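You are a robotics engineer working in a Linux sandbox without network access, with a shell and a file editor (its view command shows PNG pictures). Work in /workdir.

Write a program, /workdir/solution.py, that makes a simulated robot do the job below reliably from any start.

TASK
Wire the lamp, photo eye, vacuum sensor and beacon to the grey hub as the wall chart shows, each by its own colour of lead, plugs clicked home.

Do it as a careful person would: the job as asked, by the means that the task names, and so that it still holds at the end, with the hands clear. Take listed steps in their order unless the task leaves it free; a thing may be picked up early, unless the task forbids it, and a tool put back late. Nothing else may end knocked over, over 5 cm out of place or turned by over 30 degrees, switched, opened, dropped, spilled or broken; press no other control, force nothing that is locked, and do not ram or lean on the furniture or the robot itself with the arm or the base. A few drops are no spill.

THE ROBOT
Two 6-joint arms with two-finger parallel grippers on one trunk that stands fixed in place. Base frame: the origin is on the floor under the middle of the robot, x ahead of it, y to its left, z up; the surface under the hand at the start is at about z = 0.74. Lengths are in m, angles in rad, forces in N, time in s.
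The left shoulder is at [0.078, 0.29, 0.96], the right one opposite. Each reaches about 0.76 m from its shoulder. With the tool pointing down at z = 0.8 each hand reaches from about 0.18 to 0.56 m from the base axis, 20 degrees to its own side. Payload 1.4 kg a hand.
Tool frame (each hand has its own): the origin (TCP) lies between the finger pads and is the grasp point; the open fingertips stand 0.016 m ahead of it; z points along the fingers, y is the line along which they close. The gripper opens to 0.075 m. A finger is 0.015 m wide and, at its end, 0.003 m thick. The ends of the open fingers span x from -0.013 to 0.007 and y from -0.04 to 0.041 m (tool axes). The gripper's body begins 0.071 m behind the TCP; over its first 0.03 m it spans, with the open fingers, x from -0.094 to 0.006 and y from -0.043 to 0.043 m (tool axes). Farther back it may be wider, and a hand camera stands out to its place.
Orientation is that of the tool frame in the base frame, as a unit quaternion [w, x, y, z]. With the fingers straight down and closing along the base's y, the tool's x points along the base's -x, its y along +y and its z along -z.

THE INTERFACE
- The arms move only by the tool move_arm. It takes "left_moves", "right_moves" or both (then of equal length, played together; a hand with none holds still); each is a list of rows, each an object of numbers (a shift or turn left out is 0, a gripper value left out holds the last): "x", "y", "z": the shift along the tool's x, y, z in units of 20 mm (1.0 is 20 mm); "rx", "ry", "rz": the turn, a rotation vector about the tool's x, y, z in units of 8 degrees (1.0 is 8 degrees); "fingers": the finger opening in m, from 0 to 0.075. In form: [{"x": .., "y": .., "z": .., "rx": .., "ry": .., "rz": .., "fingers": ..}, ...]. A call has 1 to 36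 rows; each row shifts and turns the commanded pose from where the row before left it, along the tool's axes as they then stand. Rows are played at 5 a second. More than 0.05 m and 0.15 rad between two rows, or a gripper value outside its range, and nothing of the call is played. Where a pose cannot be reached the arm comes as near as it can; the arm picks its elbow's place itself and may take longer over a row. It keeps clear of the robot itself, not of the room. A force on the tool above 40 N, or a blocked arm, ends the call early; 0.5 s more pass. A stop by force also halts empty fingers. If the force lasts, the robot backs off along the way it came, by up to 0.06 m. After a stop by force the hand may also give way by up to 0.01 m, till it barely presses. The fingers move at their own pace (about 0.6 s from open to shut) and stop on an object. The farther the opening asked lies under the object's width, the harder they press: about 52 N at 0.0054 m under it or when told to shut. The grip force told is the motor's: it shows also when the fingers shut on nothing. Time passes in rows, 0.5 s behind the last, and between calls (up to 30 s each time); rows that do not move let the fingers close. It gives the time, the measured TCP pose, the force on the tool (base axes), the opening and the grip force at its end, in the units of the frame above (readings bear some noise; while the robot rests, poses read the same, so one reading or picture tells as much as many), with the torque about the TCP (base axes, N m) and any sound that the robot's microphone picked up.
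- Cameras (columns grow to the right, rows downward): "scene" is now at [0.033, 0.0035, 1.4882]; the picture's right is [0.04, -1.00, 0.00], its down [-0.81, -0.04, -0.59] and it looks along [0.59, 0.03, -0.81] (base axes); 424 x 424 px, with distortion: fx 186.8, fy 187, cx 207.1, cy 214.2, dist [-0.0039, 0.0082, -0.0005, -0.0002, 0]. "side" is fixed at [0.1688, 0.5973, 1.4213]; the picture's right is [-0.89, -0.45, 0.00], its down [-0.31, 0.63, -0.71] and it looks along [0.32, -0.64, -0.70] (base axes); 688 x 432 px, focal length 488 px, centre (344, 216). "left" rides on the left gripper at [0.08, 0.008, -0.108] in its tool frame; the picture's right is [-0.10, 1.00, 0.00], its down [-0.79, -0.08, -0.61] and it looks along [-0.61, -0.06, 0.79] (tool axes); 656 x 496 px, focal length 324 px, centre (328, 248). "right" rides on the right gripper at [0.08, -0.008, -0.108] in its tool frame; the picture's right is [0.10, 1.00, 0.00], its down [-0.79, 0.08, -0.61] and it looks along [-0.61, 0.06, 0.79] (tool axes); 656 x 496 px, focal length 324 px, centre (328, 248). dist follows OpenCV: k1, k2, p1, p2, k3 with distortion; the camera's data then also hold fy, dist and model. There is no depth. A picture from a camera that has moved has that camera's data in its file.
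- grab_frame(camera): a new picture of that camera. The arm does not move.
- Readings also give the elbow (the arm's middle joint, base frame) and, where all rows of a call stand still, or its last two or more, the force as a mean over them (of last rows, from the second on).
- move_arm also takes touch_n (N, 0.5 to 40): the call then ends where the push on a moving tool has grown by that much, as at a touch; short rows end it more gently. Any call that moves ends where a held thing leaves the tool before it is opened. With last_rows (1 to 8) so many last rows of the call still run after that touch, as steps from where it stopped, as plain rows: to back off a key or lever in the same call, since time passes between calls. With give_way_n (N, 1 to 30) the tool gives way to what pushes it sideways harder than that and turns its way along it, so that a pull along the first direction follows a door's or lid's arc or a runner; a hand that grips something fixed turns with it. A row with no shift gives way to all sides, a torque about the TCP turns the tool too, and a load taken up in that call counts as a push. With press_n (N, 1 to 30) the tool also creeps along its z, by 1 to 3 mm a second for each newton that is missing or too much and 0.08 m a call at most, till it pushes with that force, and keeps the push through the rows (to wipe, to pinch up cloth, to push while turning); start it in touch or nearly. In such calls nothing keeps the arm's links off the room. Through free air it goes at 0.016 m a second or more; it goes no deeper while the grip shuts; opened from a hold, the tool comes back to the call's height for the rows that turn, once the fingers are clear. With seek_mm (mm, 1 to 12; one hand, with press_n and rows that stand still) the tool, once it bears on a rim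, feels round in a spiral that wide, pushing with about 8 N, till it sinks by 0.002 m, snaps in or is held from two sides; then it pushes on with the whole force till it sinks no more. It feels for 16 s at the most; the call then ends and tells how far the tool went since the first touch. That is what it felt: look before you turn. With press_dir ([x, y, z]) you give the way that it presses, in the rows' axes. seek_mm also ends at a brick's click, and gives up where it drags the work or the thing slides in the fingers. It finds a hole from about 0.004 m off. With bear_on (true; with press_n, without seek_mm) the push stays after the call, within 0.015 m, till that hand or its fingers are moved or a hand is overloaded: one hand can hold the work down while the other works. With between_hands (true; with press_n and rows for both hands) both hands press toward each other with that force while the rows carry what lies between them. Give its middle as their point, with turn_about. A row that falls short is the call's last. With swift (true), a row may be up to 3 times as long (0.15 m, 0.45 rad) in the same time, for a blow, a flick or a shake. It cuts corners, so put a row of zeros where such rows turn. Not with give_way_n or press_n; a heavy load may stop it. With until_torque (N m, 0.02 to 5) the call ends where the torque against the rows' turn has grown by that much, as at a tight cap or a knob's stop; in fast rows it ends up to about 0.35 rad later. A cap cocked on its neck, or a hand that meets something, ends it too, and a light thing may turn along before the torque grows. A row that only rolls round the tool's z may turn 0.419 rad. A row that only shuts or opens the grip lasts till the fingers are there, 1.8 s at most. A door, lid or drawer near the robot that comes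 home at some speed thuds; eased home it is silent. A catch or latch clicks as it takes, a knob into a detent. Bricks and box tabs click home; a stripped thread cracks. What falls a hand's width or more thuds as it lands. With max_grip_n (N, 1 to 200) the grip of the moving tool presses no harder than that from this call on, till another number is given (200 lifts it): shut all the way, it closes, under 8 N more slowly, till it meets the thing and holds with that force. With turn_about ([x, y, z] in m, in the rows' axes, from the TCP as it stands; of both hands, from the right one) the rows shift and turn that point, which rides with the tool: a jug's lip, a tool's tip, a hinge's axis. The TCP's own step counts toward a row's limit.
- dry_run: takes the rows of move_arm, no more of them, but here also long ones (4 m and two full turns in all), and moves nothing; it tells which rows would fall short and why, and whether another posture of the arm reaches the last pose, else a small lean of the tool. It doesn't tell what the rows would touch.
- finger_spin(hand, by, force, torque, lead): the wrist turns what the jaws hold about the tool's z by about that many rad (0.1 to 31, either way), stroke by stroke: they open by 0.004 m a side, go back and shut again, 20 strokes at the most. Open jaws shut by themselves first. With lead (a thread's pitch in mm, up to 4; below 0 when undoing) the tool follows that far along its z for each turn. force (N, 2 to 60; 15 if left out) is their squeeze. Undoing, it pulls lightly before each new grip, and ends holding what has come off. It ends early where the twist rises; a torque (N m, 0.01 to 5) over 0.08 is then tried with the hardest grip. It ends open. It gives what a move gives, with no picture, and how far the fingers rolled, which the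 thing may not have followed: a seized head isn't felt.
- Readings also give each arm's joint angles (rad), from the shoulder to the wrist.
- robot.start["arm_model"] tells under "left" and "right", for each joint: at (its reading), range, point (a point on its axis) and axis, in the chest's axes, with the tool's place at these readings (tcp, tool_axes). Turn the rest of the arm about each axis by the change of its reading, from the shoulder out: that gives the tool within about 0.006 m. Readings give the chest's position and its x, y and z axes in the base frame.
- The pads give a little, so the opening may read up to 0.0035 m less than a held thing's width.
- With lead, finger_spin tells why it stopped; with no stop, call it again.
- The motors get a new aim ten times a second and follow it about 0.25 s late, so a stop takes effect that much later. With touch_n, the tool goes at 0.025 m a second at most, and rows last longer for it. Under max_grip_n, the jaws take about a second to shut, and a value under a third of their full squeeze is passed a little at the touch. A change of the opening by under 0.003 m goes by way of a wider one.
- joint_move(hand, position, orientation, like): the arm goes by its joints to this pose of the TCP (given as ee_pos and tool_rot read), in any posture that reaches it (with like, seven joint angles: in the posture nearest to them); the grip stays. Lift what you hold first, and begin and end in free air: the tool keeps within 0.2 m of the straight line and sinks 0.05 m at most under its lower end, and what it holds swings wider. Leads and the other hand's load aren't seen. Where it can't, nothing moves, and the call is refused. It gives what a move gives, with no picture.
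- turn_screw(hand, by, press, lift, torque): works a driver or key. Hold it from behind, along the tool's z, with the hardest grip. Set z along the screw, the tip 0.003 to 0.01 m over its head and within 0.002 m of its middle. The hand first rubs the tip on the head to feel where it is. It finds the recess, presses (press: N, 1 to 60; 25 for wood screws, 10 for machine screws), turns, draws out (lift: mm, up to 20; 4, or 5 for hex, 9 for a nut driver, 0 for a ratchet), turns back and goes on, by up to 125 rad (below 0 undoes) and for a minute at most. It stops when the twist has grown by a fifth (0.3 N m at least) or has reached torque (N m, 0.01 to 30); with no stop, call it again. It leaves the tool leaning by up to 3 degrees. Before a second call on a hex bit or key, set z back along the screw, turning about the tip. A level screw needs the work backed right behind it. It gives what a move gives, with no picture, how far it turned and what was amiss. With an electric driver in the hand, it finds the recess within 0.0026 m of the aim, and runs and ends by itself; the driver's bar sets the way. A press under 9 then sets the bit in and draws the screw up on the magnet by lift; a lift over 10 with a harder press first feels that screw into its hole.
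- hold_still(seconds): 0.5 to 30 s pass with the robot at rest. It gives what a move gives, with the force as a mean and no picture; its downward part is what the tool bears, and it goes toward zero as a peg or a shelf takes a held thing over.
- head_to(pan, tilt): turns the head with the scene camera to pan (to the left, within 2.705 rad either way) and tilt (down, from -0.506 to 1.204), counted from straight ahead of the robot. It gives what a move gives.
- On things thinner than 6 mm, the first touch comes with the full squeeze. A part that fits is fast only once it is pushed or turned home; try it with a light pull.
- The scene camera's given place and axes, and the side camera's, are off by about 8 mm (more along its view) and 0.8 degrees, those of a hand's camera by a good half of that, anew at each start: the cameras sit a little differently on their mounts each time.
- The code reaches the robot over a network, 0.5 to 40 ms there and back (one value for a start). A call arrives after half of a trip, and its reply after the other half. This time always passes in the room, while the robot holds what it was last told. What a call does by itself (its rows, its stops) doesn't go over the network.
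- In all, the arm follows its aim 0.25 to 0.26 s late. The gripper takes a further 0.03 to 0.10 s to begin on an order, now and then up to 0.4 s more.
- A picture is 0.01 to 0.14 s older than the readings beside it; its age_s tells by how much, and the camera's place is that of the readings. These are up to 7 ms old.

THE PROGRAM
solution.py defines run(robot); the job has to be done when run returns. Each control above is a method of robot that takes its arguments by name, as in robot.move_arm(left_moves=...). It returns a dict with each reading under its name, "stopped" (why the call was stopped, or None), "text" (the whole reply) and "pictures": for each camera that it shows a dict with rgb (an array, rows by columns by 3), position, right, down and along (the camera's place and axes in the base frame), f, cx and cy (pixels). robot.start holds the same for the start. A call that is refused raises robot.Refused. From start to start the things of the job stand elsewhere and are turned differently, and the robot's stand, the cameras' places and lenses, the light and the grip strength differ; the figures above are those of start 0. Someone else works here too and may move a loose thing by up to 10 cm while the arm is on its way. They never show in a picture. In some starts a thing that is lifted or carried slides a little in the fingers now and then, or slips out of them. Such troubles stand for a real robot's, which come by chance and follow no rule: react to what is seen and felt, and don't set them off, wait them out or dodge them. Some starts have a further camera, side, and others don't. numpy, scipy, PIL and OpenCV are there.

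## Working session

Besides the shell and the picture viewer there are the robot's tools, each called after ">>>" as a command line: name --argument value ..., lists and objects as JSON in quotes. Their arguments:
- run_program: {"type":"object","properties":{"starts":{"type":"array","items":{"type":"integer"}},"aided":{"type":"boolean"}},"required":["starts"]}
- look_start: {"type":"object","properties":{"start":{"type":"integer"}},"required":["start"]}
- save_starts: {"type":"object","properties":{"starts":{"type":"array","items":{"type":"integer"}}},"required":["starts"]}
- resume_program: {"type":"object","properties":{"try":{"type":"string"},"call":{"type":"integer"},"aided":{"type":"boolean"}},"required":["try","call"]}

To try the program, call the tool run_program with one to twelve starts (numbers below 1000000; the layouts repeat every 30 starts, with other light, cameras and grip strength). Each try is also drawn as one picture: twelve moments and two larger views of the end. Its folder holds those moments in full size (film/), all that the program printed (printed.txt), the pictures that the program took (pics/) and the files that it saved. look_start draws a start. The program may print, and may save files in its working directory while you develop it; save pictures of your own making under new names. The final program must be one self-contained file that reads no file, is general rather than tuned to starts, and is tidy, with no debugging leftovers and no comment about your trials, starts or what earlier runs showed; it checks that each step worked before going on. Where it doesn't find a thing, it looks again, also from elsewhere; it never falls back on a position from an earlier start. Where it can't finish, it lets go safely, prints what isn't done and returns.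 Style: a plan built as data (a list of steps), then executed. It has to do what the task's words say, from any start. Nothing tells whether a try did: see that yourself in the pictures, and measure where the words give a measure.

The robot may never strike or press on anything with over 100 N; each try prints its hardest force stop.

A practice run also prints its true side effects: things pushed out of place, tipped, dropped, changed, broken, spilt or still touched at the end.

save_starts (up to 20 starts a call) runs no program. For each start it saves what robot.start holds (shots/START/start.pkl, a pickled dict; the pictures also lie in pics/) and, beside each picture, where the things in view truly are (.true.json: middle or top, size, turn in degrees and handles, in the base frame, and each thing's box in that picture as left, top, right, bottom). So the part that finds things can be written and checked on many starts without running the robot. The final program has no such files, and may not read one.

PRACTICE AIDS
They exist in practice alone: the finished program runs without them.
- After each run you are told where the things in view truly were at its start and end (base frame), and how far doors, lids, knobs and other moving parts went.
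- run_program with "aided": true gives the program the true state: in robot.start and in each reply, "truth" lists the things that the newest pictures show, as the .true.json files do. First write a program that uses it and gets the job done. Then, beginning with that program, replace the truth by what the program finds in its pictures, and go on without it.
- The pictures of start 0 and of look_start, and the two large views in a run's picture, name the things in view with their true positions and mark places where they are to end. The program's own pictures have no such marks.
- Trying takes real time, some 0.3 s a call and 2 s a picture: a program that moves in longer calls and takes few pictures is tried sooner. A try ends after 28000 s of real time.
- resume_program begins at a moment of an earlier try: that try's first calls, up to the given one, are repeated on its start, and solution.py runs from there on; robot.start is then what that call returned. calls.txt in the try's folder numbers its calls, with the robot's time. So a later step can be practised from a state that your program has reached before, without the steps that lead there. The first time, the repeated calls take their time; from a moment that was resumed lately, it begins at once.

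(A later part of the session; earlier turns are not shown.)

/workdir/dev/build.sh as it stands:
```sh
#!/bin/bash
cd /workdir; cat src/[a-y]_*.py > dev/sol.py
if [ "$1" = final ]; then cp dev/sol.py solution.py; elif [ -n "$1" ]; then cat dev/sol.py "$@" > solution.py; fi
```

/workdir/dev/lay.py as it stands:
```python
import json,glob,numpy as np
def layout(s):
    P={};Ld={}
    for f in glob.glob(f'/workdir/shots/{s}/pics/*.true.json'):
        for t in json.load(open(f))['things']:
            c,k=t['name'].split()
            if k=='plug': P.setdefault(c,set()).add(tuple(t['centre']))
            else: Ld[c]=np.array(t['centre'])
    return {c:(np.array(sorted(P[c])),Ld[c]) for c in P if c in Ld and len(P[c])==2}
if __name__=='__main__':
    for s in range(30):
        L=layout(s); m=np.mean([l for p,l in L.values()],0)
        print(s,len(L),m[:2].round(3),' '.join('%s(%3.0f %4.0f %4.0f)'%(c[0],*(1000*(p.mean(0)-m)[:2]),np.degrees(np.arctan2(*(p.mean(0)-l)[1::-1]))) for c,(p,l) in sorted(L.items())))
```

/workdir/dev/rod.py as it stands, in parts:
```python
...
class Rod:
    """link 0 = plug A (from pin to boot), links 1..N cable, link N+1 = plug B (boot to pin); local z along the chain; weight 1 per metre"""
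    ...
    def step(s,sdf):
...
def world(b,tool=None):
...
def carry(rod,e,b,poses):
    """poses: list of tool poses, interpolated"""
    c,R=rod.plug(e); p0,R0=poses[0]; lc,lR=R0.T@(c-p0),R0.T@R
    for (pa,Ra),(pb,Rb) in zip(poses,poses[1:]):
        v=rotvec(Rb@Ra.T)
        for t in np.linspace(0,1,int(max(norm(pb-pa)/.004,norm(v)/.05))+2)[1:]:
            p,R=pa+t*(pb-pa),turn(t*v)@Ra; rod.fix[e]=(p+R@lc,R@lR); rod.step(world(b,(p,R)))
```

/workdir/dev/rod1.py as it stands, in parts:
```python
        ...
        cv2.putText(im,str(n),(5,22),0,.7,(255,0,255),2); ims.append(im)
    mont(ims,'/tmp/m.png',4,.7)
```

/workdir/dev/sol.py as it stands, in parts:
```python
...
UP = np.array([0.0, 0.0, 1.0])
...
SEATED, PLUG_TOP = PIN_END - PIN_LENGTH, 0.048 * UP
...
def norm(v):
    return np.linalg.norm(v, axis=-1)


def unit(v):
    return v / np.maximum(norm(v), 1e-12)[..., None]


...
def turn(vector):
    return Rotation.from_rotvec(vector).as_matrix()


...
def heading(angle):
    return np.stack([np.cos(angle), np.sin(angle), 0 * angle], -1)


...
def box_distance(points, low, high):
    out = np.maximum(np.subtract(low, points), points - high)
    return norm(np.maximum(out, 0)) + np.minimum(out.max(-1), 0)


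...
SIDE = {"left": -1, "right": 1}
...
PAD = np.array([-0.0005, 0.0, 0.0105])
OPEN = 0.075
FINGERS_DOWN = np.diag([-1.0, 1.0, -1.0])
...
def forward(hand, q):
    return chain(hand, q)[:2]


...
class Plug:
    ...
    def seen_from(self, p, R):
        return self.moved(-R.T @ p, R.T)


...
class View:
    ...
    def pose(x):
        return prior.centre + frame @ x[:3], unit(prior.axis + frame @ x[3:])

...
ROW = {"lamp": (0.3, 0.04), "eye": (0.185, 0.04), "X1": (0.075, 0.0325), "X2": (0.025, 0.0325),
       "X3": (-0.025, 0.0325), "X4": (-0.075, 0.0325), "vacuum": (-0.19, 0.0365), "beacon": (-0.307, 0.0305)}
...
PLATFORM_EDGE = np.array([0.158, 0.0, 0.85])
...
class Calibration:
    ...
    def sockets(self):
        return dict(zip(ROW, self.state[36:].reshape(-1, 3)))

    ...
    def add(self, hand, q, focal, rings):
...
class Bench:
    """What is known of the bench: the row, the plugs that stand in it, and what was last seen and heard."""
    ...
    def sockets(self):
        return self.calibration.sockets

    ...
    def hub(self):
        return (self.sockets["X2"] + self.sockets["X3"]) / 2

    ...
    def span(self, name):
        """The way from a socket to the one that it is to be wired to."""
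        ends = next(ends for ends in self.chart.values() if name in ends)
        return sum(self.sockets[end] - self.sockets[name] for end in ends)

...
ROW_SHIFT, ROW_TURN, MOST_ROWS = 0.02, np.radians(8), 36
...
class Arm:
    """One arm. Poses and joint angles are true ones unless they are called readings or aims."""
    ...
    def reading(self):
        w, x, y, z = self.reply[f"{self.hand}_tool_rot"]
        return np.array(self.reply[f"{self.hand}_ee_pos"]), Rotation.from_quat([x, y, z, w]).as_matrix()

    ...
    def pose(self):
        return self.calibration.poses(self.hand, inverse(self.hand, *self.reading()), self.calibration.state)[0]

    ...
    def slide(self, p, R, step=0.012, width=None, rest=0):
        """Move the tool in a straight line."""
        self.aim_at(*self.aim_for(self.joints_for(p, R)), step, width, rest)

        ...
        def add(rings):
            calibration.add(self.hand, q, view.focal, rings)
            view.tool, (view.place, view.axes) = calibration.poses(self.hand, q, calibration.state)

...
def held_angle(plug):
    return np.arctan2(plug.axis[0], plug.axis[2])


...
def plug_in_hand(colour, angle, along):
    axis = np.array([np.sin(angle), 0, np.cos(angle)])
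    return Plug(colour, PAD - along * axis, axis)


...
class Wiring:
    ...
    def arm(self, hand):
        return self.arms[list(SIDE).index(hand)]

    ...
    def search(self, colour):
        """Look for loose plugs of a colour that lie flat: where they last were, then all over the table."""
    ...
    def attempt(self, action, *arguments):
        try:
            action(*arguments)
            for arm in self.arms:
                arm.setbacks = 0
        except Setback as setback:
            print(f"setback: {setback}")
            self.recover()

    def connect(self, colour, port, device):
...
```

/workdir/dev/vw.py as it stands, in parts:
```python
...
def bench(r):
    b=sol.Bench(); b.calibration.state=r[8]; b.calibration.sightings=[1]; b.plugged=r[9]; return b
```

```bash
cd /workdir/dev && cat > twin.py <<'E'
"""kinematic twin: the real Wiring logic, ideal arms and eyes, one modelled lead"""
from rod import *
import sol,sys,io,contextlib,time
from lay import layout
from types import SimpleNamespace as NS
ENS=[dict(f=.0032,k=.026,pw=.22,mu=.4,tw=2.1,stub=.02,N=16,hp=3.4),dict(f=.0022,k=.022,pw=.18,mu=.75,tw=.8,stub=.01,N=16,hp=3.2),
     dict(f=.006,k=.028,pw=.08,mu=.5,tw=2.9,stub=.01,N=16,hp=3.3),dict(f=.0012,k=.023,pw=.1,mu=.78,tw=.9,stub=.02,N=16,hp=3.3)]
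CH={'red':('X2','lamp'),'yellow':('X1','eye'),'green':('X3','beacon'),'blue':('X4','vacuum')}
class Fake:
    Refused=ValueError
    def __init__(s,lay,col,par):
        L=layout(lay); m=np.mean([l for p,l in L.values()],0); s.hub=m[:2]-[.16,.015]; s.col=col
        P,l=L[col]; ax=unit((P.mean(0)-l)*[1,1,0]); s.side=np.sign(np.cross(-ax,P[1]-P[0])[2]); s.rod=Rod(P[0],ax,s.side,**par)
        s.T={h:(np.array([.28,-.35*SIDE[h],.98]),FINGERS_DOWN) for h in SIDE}; s.w={h:OPEN for h in SIDE}; s.hold={}; s.seated={}; s.n=0; s.log=[]; s.snaps=[]; s.start=s.reply()
    def reply(s):
        r=dict(text='',stopped=None,time=s.n)
        for h,(p,R) in s.T.items(): r.update({h+'_ee_pos':p,h+'_tool_rot':np.roll(Rotation.from_matrix(R).as_quat(),1),h+'_width':s.w[h],h+'_force':[0,0,0]})
        return r
    def plug(s,e): c,R=s.rod.plug(e); return Plug(s.col,c,R[:,2])
    def nearest(s,p): return min((0,1),key=lambda e:norm(s.plug(e).centre-p))
    def move_arm(s,**k):
        (key,rows),=k.items(); h=key[:-6]; s.n+=1
        if s.n>500: raise RuntimeError('too long')
        for r in rows:
            p,R=s.T[h]
            if 'fingers' in r:
                s.w[h]=r['fingers']
                if r['fingers']<.005:
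                    e=s.nearest(p+R@PAD)
                    if norm(s.plug(e).centre-p-R@PAD)<.024: s.hold[h]=e; s.w[h]=.013; s.rod.fix[e]=s.rod.plug(e); s.snap('grip '+h[0])
                elif h in s.hold:
                    e=s.hold.pop(h)
                    if e not in s.hold.values() and e not in s.seated:
                        s.rod.fix.pop(e)
                        for _ in range(15): s.rod.step(world(s.b))
            s.T[h]=p+R@[r[c]*.02 for c in 'xyz'],R@turn(np.array([r['r'+c] for c in 'xyz'])*ROW_TURN)
            if h in s.hold and s.hold[h] not in s.seated: carry(s.rod,s.hold[h],s.b,[(p,R),s.T[h]])
            elif not s.hold and s.seated and min(norm(s.plug(e).centre-p) for e in s.seated)<.08 and s.w[h]<.04:
                for t in np.linspace(0,1,7)[1:]: s.rod.step(world(s.b,(p+t*(s.T[h][0]-p),R)))
        return s.reply()
    def snap(s,tag): s.snaps.append((tag,s.rod.P,[s.T[h] for h in s.hold]))
F=[None]
def look(a,learn=False): return NS(tool=a.pose)
def note(b,v):
    f=F[0]; b.lying=[f.plug(e) for e in (0,1) if e not in f.seated and e not in f.hold.values()]
    b.lying=[p for p in b.lying if p.centre[2]<.755]
    if not f.seated and f.first is not None: return [b.lying[f.first]]
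    return b.lying
def push_home(j,arm,ring):
    f=F[0]; e=f.hold[arm.hand]; j.bench.heard.add('snap'); name=min(ROW,key=lambda n:norm(j.bench.sockets[n]-ring)); f.seated[e]=name; sg=np.sign(j.bench.span(name)[1])
    n=-f.side*f.rod.R[-e][:,1]; R=arm.pose[1]
    f.log.append('%d%s>%-6s a%3.0f cam%4.0f n%4.0f'%(e,arm.hand[0],name,np.degrees(held_angle(arm.held)),np.degrees(np.arctan2(sg*R[1,0],R[0,0])),np.degrees(np.arctan2(sg*n[1],n[0])))); f.snap('seat'); return True
def drag(j,c): raise RuntimeError('drag')
Arm.look=look; Arm.check_held=lambda a,v:setattr(a,'held',F[0].plug(F[0].hold[a.hand]).seen_from(*a.pose)); Bench.note=note; Bench.plug_places=lambda *a:[]
Arm.sighting_count=lambda s:10; Wiring.push_home=push_home; Wiring.drag=drag; Wiring.search=lambda j,c:note(j.bench,0)
Arm.settle=lambda a,p,R,*x,**k:a.slide(p,R); Arm.look_at=lambda a,*x:look(a)
sol.track_plug=lambda v,e,*a:(F[0].plug(F[0].nearest(e.centre)),1); sol.find_ring=lambda v,g,s:g
_tr=Arm.travel
def travel(a,*x,**k):
    _tr(a,*x,**k)
    if a.held: F[0].snap('go')
Arm.travel=travel
def sim(lay,col,par,first=None,hubx=None,plugged=()):
    f=F[0]=Fake(lay,col,ENS[par]); f.first=first; j=Wiring(f); f.b=b=j.bench; c=b.calibration; c.state[:36]=0; c.sightings=[1]; b.chart=CH
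    S=c.state[36:].reshape(-1,3); S[:,:2]+=f.hub-b.hub[:2]; b.plugged={n:k for k in plugged for n in CH[k]}
    for _ in range(5): f.rod.step(world(b))
    out=io.StringIO()
    with contextlib.redirect_stdout(out):
        try: j.connect(col,*CH[col])
        except RuntimeError as e: print(e)
    for _ in range(60): f.rod.step(world(b))
    f.snap('end'); P=f.rod.SUB@f.rod.P; gap=box_distance(P,[-.3,-.445,.785],[.158,.445,.85]).min(); Q=f.rod.P
    return NS(lay=lay,col=col,par=par,hub=b.hub,gap=gap,done=len(f.seated)==2,apex=Q[len(Q)//2]-b.hub,near=P[:,0].min()-b.hub[0],snaps=f.snaps,
        text='%2d %-6s p%d x %.3f %s | apex %3.0f z %3.0f near %3.0f gap %3.0f n%d %s'%(lay,col,par,b.hub[0],' | '.join(f.log),100*(Q[len(Q)//2,0]-b.hub[0]),100*(Q[len(Q)//2,2]-b.hub[2]),100*(P[:,0].min()-b.hub[0]),1000*gap,f.n,out.getvalue().replace('setback: ','').replace('\n',';')[:90]))
def _s(a): return sim(*a)
def many(A,quiet=False):
    from multiprocessing import Pool
    with Pool(2) as p: R=p.map(_s,A,1)
    for r in R:
        if not quiet or not r.done or r.near<-.03: print(r.text)
    for c in CH:
        if X:=[r for r in R if r.col==c]: print(c,'n',len(X),'undone',sum(not r.done for r in X),'robot side',sum(r.done and r.near<-.03 for r in X),'touch',sum(r.done and r.gap<.005 for r in X))
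    return R
def plot(R,cols=None):
    rows=[]
    for r in R:
        ims=[]; yc=r.hub[1]+(.1 if r.col in('red','yellow') else -.08)
        u=lambda p:np.int32(np.round(np.stack([130-(p[...,1]-yc)*400,150-(p[...,0]-r.hub[0])*400],-1)))
        for tag,P,T in r.snaps:
            im=np.full((200,260,3),255,np.uint8); im[u(PLATFORM_EDGE)[1]:]=200; im[0]=im[:,0]=0
            for y,_ in ROW.values(): cv2.circle(im,tuple(u(r.hub+[0,y,0]).tolist()),3,(150,150,150),1)
            U=u(P)
            for i in np.argsort(P[1:,2]+P[:-1,2]): z=np.clip((P[i,2]-.74)/.15,0,1); cv2.line(im,tuple(U[i].tolist()),tuple(U[i+1].tolist()),(int(255*(1-z)),0,int(255*z)),4 if i in(0,len(P)-2) else 2)
            for p,Q in T: cv2.polylines(im,[u(np.array([p,p-.1*Q[:,2],p-.1*Q[:,2]+.06*Q[:,0]]))],False,(0,160,0),1)
            cv2.putText(im,tag,(3,14),0,.5,(0,0,0)); ims.append(im)
        rows.append(ims)
    n=cols or max(map(len,rows)); L=[]
    for ims in rows:
        ims=ims+[ims[0]*0]*(-len(ims)%n); L+=[np.hstack(ims[i:i+n]) for i in range(0,len(ims),n)]
    cv2.imwrite('/tmp/m.png',np.vstack(L))
if __name__=='__main__': exec(sys.argv[1])
E
cd .. && dev/build.sh && cd dev && time python3 twin.py "R=many([(l,c,p,f) for c in ('red','green') for f in (0,1) for l in (1,11) for p in range(3)]); plot([R[0],R[6],R[12],R[18]],8)"
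```

```text
 1 red    p0 x 0.218 0l>lamp   a 16 cam  85 n -20 | 1l>X2     a 15 cam  85 n  71 | apex  -9 z  10 near  -9 gap  21 n57 
 1 red    p1 x 0.218 0l>lamp   a 15 cam  85 n -20 | 1l>X2     a 14 cam  85 n  79 | apex  12 z   6 near  -0 gap  60 n57 
 1 red    p2 x 0.218 0l>lamp   a 16 cam  85 n -20 | 1l>X2     a 15 cam  85 n  53 | apex  -3 z  17 near  -3 gap  60 n57 
11 red    p0 x 0.211 0l>lamp   a -9 cam 110 n-160 | 1l>X2     a -1 cam 105 n 125 | apex  -4 z   4 near  -5 gap   2 n57 
11 red    p1 x 0.211 0l>lamp   a -9 cam 110 n-160 | 1l>X2     a -8 cam 110 n -95 | apex  -5 z   3 near  -5 gap   2 n57 
11 red    p2 x 0.211 0l>lamp   a 16 cam  90 n  -0 | 1l>X2     a -9 cam 110 n -95 | apex   9 z   6 near  -0 gap  53 n57 
 1 red    p0 x 0.218 1l>lamp   a 15 cam  85 n 160 | 0l>X2     a 13 cam  85 n  75 | apex  -2 z   2 near  -3 gap  28 n57 
 1 red    p1 x 0.218 1l>lamp   a 15 cam  85 n 160 | 0l>X2     a 15 cam  85 n  65 | apex  -6 z   8 near  -6 gap   2 n57 
 1 red    p2 x 0.218 1l>lamp   a 15 cam  85 n 160 | apex   4 z  -2 near  -1 gap  51 n28 drag;
11 red    p0 x 0.211 1l>lamp   a -9 cam 110 n  20 | 0l>X2     a -1 cam 105 n  95 | apex   3 z   3 near  -0 gap  49 n58 
11 red    p1 x 0.211 1l>lamp   a -9 cam 110 n  20 | 0l>X2     a -1 cam 105 n 104 | apex   3 z   0 near  -0 gap  53 n57 
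11 red    p2 x 0.211 1l>lamp   a -9 cam 110 n  20 | 0l>X2     a -8 cam 110 n -60 | apex  -4 z   1 near  -5 gap   2 n57 
 1 green  p0 x 0.218 0r>beacon a 15 cam  80 n 125 | 1r>X3     a 14 cam  85 n  83 | apex  -1 z   2 near  -3 gap  35 n57 
 1 green  p1 x 0.218 0r>beacon a 15 cam  80 n 125 | 1r>X3     a -1 cam  90 n-122 | apex  -5 z   1 near  -6 gap   2 n57 
 1 green  p2 x 0.218 0r>beacon a 15 cam  80 n 125 | 1r>X3     a 14 cam  85 n 109 | apex  -1 z   1 near  -3 gap  35 n57 
11 green  p0 x 0.211 0r>beacon a-16 cam 180 n 105 | 1r>X3     a -1 cam 105 n -35 | apex  -8 z   9 near  -8 gap   2 n57 
11 green  p1 x 0.211 0r>beacon a-16 cam 180 n 105 | 1r>X3     a -1 cam 105 n -56 | apex  -4 z   1 near  -5 gap   2 n57 
11 green  p2 x 0.211 0r>beacon a-16 cam 180 n 105 | 1r>X3     a -1 cam 105 n-147 | apex  -4 z   2 near  -5 gap   2 n57 
 1 green  p0 x 0.218 1r>beacon a 15 cam  80 n -55 | 0r>X3     a 15 cam  85 n  79 | apex  -8 z   9 near  -8 gap   2 n57 
 1 green  p1 x 0.218 1r>beacon a 15 cam  80 n -55 | 0r>X3     a -1 cam  90 n -34 | apex   7 z   2 near   0 gap  61 n57 
 1 green  p2 x 0.218 1r>beacon a 15 cam  80 n -55 | 0r>X3     a 15 cam  85 n  79 | apex  -9 z  10 near  -9 gap   9 n57 
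11 green  p0 x 0.211 1r>beacon a-16 cam 180 n -22 | 0r>X3     a -1 cam 105 n -35 | apex   4 z  10 near  -0 gap  53 n57 
11 green  p1 x 0.211 1r>beacon a-16 cam-180 n -37 | 0r>X3     a -1 cam 105 n -70 | apex  -6 z   9 near  -6 gap   2 n57 
11 green  p2 x 0.211 1r>beacon a-16 cam 180 n -22 | 0r>X3     a 15 cam  90 n  32 | apex   5 z   7 near  -0 gap  51 n57 
red n 12 undone 1 robot side 6 touch 4
green n 12 undone 0 robot side 7 touch 6
real	0m35.341s
user	1m7.442s
sys	0m1.798s
```

View /tmp/m.png

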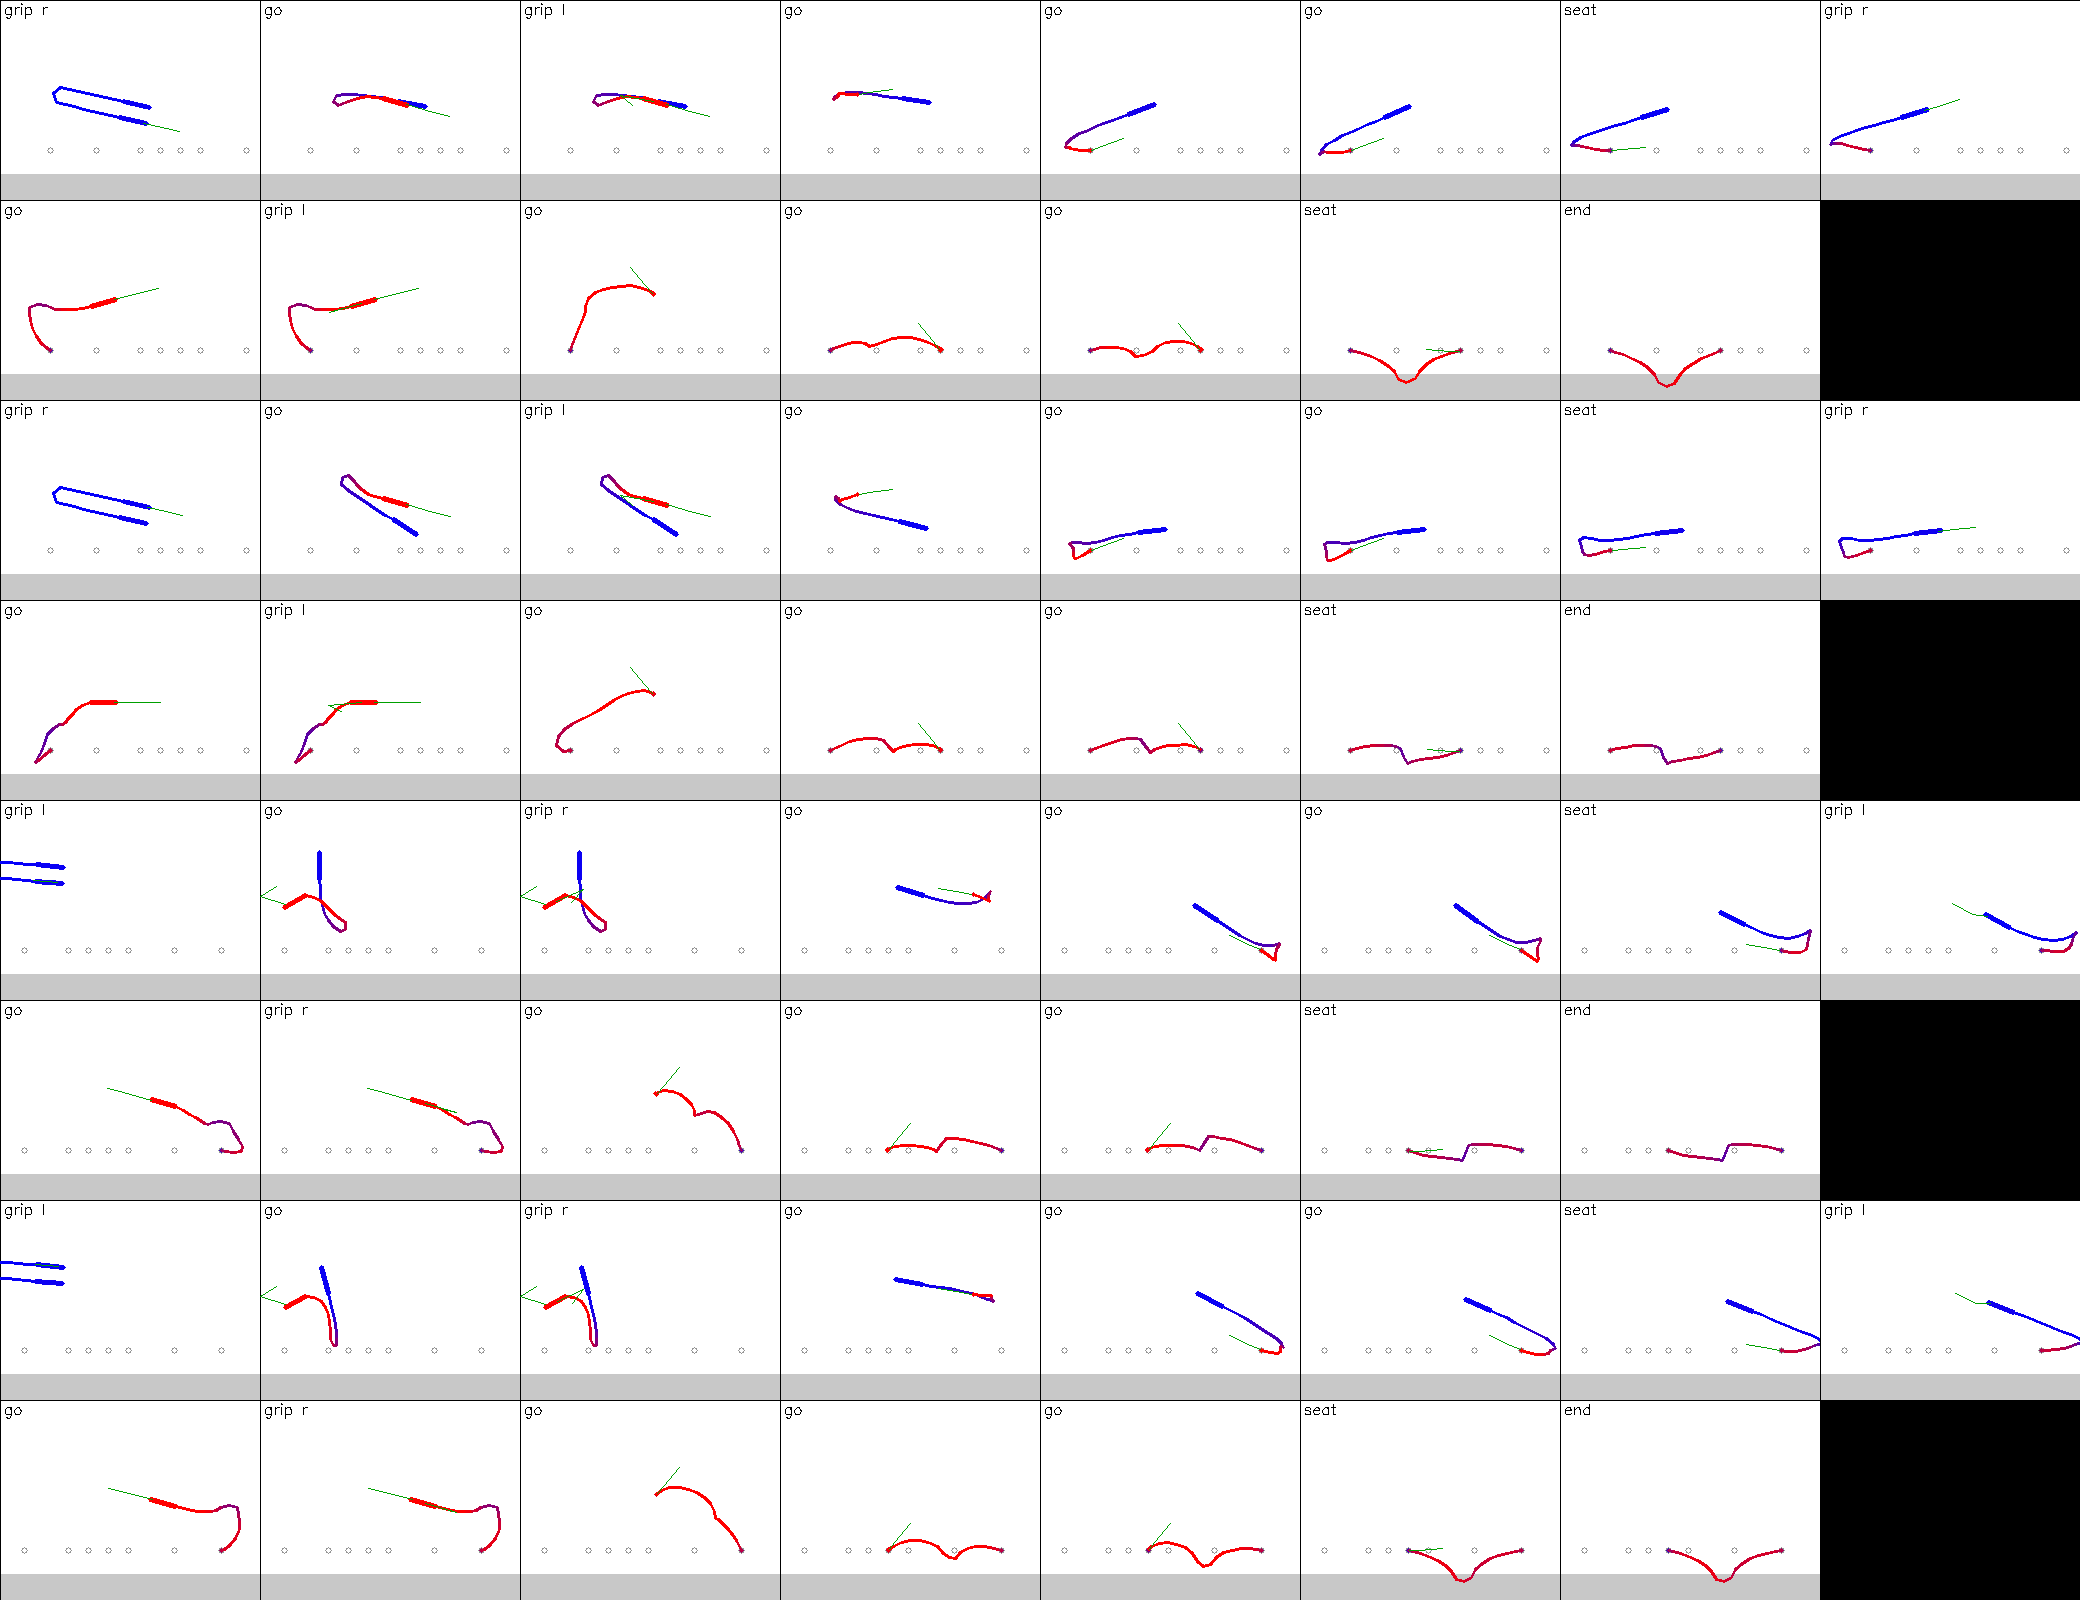

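```bash
cd /workdir/dev && cat > tw1.py <<'E'
from twin import *
import copy
def go(rod,b,goal,n):
    S={e:rod.plug(e) for e in goal}
    for t in np.linspace(0,1,n+1)[1:]:
        for e,(c,v) in goal.items(): rod.fix[e]=(S[e][0]+t*((S[e][0] if c is None else c)-S[e][0]),turn(t*np.array(v))@S[e][1])
        rod.step(world(b))
def table(a):
    par,col=a
    b=Bench(); b.calibration.state[36::3]=.4; A,B=(b.sockets[n]+SEATED*UP for n in CH[col][::-1])
    if A[1]<B[1]: A,B=B,A
    rod=Rod(np.r_[.45,(A[1]+B[1])/2+.02,.747],heading(np.pi),-1,**ENS[par]); rod.step(world(b))
    go(rod,b,{0:(rod.plug(0)[0]+.08*UP,[0,-np.pi/2,0]),1:(rod.plug(1)[0]+.08*UP,[0,-np.pi/2,0])},30)
    go(rod,b,{0:(A,-UP*np.pi/4),1:(B,UP*np.pi/4)},40)
    T=np.arange(-180,271,45); out={}
    for w1 in (1,-1):
        r1=copy.deepcopy(rod)
        for t1 in (T[5:] if w1>0 else T[4::-1]):
            if t1!=45: go(r1,b,{0:(None,-w1*UP*np.pi/4)},10)
            for w2 in (1,-1):
                r2=copy.deepcopy(r1)
                for t2 in (T[5:] if w2>0 else T[4::-1]):
                    if t2!=45: go(r2,b,{1:(None,w2*UP*np.pi/4)},8)
                    go(r2,b,{},15); P=r2.P; out[t1,t2]='%3.0f/%2.0f'%(100*(P[len(P)//2,0]-.4),100*(P[len(P)//2,2]-.775))
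    return '%s %s\n     '%a+' '.join('%6d'%t for t in T)+'\n'+'\n'.join('%4d '%t1+' '.join(out[t1,t2] for t2 in T) for t1 in T)
if __name__=='__main__':
    from multiprocessing import Pool
    with Pool(2) as p: print(*p.map(table,[(0,'red'),(1,'red'),(0,'yellow'),(1,'yellow')]),sep='\n')
E
time python3 tw1.py
```

```text
0 red
       -180   -135    -90    -45      0     45     90    135    180    225    270
-180  -1/ 1  -3/ 2  -6/ 5  -2/14   6/14   9/12   8/11   8/10   7/ 8   7/ 7   6/ 5
-135  -4/ 2  -6/ 4  -6/12   3/16   8/14   9/11   9/11   9/ 9   8/ 7   7/ 6   5/ 4
 -90  -6/ 4  -6/12   2/16   7/15   9/12  10/10  10/ 9   9/ 8   8/ 6   7/ 4   5/ 3
 -45  -4/13   3/16   7/15   9/13  10/11  10/ 8  10/ 8   9/ 7   8/ 5   6/ 3   4/ 2
   0   5/15   7/14   9/12  10/11  10/ 9  10/ 7  10/ 7   9/ 5   7/ 4   5/ 2   3/ 2
  45   8/12   9/11  10/10  10/ 8  10/ 7  10/ 6  10/ 5   8/ 4   6/ 2   4/ 1   2/ 1
  90   9/10   9/ 9  10/ 8  10/ 7  10/ 6  10/ 5   9/ 4   7/ 3   5/ 1   2/ 1   0/ 1
 135   9/ 9   9/ 8   9/ 7   9/ 6   8/ 4   8/ 4   7/ 3   5/ 1   3/ 0   2/ 0  -1/ 1
 180   8/ 7   8/ 6   8/ 5   7/ 4   7/ 3   6/ 3   5/ 1   3/ 1   2/ 1   2/ 1  -2/ 1
 225   7/ 6   7/ 5   6/ 4   6/ 3   5/ 2   4/ 2   2/ 1   0/ 1  -2/ 1  -4/ 1  -6/ 2
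 270   6/ 5   6/ 4   5/ 3   4/ 2   3/ 2   2/ 1   0/ 1  -2/ 1  -4/ 1  -6/ 2  -8/ 3
1 red
       -180   -135    -90    -45      0     45     90    135    180    225    270
-180  11/ 9  12/ 8  12/ 6  12/ 5  11/ 4  11/ 3  10/ 2   9/ 1   8/ 0   7/-0   6/-1
-135  12/ 7  12/ 6  12/ 5  12/ 4  11/ 3  11/ 2  10/ 1   9/ 1   7/-0   6/-1   5/-1
 -90  12/ 6  12/ 5  12/ 4  11/ 3  11/ 2  10/ 1  10/ 1   8/-0   7/-1   6/-1   4/-1
 -45  12/ 5  12/ 4  11/ 3  11/ 3  11/ 2  10/ 1   9/ 0   8/-1   6/-1   5/-2   4/-2
   0  11/ 4  11/ 3  11/ 2  11/ 2  10/ 1  10/ 0   9/-0   8/-1   6/-2   4/-2   3/-2
  45  11/ 3  11/ 2  10/ 1  10/ 1  10/ 0  10/ 0   9/-1   7/-2   5/-2   3/-3   2/-3
  90  10/ 2  10/ 1  10/ 1   9/ 0   9/-0   9/-1   8/-2   6/-3   4/-3   2/-3   2/-3
 135   9/ 1   9/ 1   8/ 0   8/-1   7/-1   7/-2   6/-3   4/-3   3/-3   2/-3   2/-3
 180   8/ 1   8/ 0   7/-1   6/-1   6/-2   5/-2   4/-3   4/-3   3/-3   3/-3   2/-3
 225   7/ 0   7/-0   6/-1   5/-2   4/-2   4/-2   4/-2   4/-2   4/-2   3/-3   3/-3
 270   6/-0   6/-1   5/-1   5/-2   5/-2   4/-2   4/-2   4/-2   4/-2   4/-2   3/-3
0 yellow
       -180   -135    -90    -45      0     45     90    135    180    225    270
-180  12/ 3  12/ 3  12/ 3  12/ 3  11/ 2  11/ 2   9/ 0   6/-1   4/-2   4/-1   4/-1
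-135  13/ 4  14/ 5  14/ 5  14/ 4  13/ 4  13/ 3  11/ 2  10/ 1   8/-0   6/-1   5/-1
 -90  14/ 5  14/ 5  15/ 5  14/ 5  14/ 4  14/ 4  13/ 3  11/ 1  10/ 0   8/-1   6/-1
 -45  13/ 4  14/ 5  15/ 5  15/ 5  15/ 4  14/ 4  14/ 3  12/ 2  11/ 0   9/-1   7/-2
   0  13/ 4  14/ 5  15/ 5  15/ 5  15/ 4  15/ 4  14/ 3  13/ 1  11/-0   9/-1   7/-3
  45  12/ 3  13/ 4  14/ 5  14/ 4  15/ 4  15/ 4  14/ 3  13/ 1  11/-1   9/-2   6/-3
  90  11/ 3  12/ 3  13/ 3  14/ 3  14/ 3  14/ 3  13/ 2  12/-0  10/-2   8/-3   7/-3
 135  10/ 2  11/ 2  12/ 2  12/ 2  13/ 1  13/ 1  12/-0  10/-2   8/-3   7/-3   6/-3
 180   8/ 1  10/ 1  11/ 1  11/ 0  11/-0  11/-1  10/-2   8/-3   7/-3   6/-3   4/-3
 225   6/-0   8/-0   9/-0   9/-1   9/-2   9/-2   7/-3   6/-3   5/-3   3/-3  -1/-3
 270   4/-1   5/-1   6/-2   6/-2   6/-3   6/-3   5/-3   3/-3  -0/-3  -7/-3 -10/-1
1 yellow
       -180   -135    -90    -45      0     45     90    135    180    225    270
-180  12/-2  12/-2  11/-2  11/-3  10/-3  10/-3   9/-3   8/-3   7/-3   6/-3   6/-3
-135  13/-2  13/-2  13/-2  12/-2  12/-3  11/-3  10/-3  10/-3   9/-3   8/-3   8/-3
 -90  13/-2  13/-2  13/-2  13/-2  13/-2  12/-2  11/-3  11/-3  10/-3   9/-3   9/-3
 -45  13/-2  13/-2  14/-2  14/-2  13/-2  13/-2  12/-3  11/-3  11/-3  10/-3  10/-3
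   0  12/-2  13/-2  14/-2  14/-2  14/-2  14/-2  13/-3  12/-3  12/-3  11/-3  10/-3
  45  11/-3  12/-2  13/-2  13/-2  14/-2  14/-2  13/-3  12/-3  12/-3  11/-3  11/-3
  90   9/-3  11/-3  12/-3  12/-3  13/-3  13/-3  12/-3  12/-3  12/-3  12/-3  11/-3
 135   9/-3  10/-3  11/-3  11/-3  12/-3  12/-3  12/-3  12/-3  12/-3  12/-3  11/-3
 180   8/-3   9/-3  10/-3  11/-3  11/-3  12/-3  12/-3  12/-3  11/-3  11/-3  11/-3
 225   8/-3   9/-3  10/-3  10/-3  11/-3  11/-3  11/-3  11/-3  11/-3  10/-3  10/-3
 270   8/-3   9/-3   9/-3  10/-3  10/-3  11/-3  10/-3  10/-3  10/-3   9/-3   9/-3
real	0m7.697s
user	0m14.813s
sys	0m0.058s
```

```bash
cd /workdir/dev && cat > sy.py <<'E'
"""continuous yaw of each plug in real runs (belly = where the cable came from)"""
import sys,glob,re,numpy as np
from sol import *
wrap=lambda a:(a+180)%360-180
for d in sorted(sum((glob.glob('/workdir/runs/'+g) for g in sys.argv[1:]),[])):
    try: W=np.loadtxt(d+'/wrench.txt'); L=open(d+'/log.txt').read().split('\n')
    except Exception: continue
    ev={}; out={}; c=None
    for l in L:
        if not l.strip() or not l.split()[0].isdigit(): continue
        n=int(l.split()[0])
        if m:=re.search(r'> connect (\w+)',l): c=m[1]
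        if m:=re.search(r' grasp \w+ .* a (\S+) roll',l): a=float(m[1])
        if m:=re.search(r' grip (\w+) w 1[1-4]',l): ev[n]=('grip',m[1],a); a=None
        if m:=re.search(r'> seat (\w+) (\w+)',l): name=m[2]
        if 'heard: snap' in l and c: ev[n]=('snap',c,name)
    q={}; holder=None
    for r in W:
        n=int(r[0]); h='left' if r[1]<0 else 'right'; new=r[[2,3,5,6,7,8]]
        if h==holder:
            for x in np.linspace(q[h],new,30):
                Fr=forward(h,x)[1]@loc; v=Fr[:,1]; yaw+=wrap(np.degrees(np.arctan2(v[1],v[0]))+90-yaw)
        q[h]=new
        if n in ev and ev[n][0]=='grip':
            holder=ev[n][1]; R=forward(holder,q[holder])[1]
            if ev[n][2] is not None:
                ax=unit(R@plug_in_hand(0,np.radians(ev[n][2]),0).axis*[1,1,0]); Fr=np.stack([ax,np.cross(UP,ax),UP],1); y0=yaw=np.degrees(np.arctan2(ax[1],ax[0]))+180
            loc=R.T@Fr
        elif n in ev and holder:
            R=forward(holder,q[holder])[1]; out.setdefault(ev[n][1],[]).append((holder[0],ev[n][2],y0,yaw,np.degrees(np.arctan2(R[1,0],R[0,0]))%360)); holder=None
    print(d[14:])
    for c,v in out.items():
        S=(v[1][3]-v[0][3])*np.sign(ROW[v[0][1]][0]-ROW[v[1][1]][0]) if len(v)>1 else np.nan
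        print('  %-6s'%c,' | '.join('%s>%-6s %4.0f -> %4.0f cam %3.0f'%x for x in v),' S %4.0f'%S)
E
python3 sy.py '01[4-8]*' '03*'
```

```text
017_start34
  green  l>X3       70 ->  198 cam 196 | r>beacon  188 ->  249 cam 208  S   51
  red    l>X2      117 ->  168 cam 180 | l>lamp    109 ->  155 cam 171  S   13
  yellow r>X1      246 ->  174 cam 192 | l>eye     175 ->  125 cam 186  S   48
  blue   r>X4      251 ->  323 cam 163 | r>vacuum  265 ->  203 cam 192  S -120
018_start47
  red    l>X2       88 ->  118 cam 112 | l>lamp    104 ->  -50 cam 127  S  168
  green  l>X3      116 ->  107 cam 112 | r>beacon  124 ->  304 cam 244  S  197
  yellow l>X1      252 ->  140 cam 182 | l>eye     130 ->  130 cam 172  S   10
  blue   l>X4      275 ->  146 cam 197 | r>vacuum  216 ->  289 cam 244  S  142
018_start58
  red    l>X2       94 ->  224 cam 238 | l>lamp    146 ->  157 cam 182  S   67
  yellow l>X1      259 ->  173 cam 202 | l>eye     144 ->  134 cam 182  S   39
  blue   r>X4      221 ->  203 cam 181 | r>vacuum  196 ->  201 cam 181  S   -2
  green  r>X3       82 ->  233 cam 181 | r>beacon  215 ->  237 cam 201  S    4
030_start61
  red    l>X2       79 ->  112 cam 112 | l>lamp    157 ->   51 cam 113  S   61
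  yellow l>X1      266 ->  213 cam 237 | l>eye     202 ->   45 cam 118  S  168
  blue   r>X4      290 ->  243 cam 248 | r>vacuum  239 ->  240 cam 243  S   -2
  green  r>beacon   90 ->  256 cam 252 | r>X3      239 ->  203 cam 209  S   53
030_start70
  red    r>X2       81 -> -126 cam 226 | l>lamp    129 ->  178 cam 181  S -304
  yellow l>X1      275 ->  129 cam 175 | l>eye     124 ->  132 cam 180  S   -3
  blue   r>X4      251 ->  147 cam 108 | l>vacuum  199 ->   15 cam  41  S -131
  green  r>beacon   77 ->  224 cam 200 | r>X3      218 ->  377 cam 344  S -153
031_start61
  red    l>lamp     78 ->  243 cam 242 | l>X2      134 ->  117 cam 117  S -126
  yellow l>eye      95 ->  246 cam 247 | l>X1       62 ->  -52 cam 112  S -298
  blue   r>vacuum  288 ->  114 cam 119 | r>X4      237 ->  306 cam 248  S -192
  green  r>beacon   89 ->  224 cam 174 | r>X3      235 ->  226 cam 209  S   -1
```

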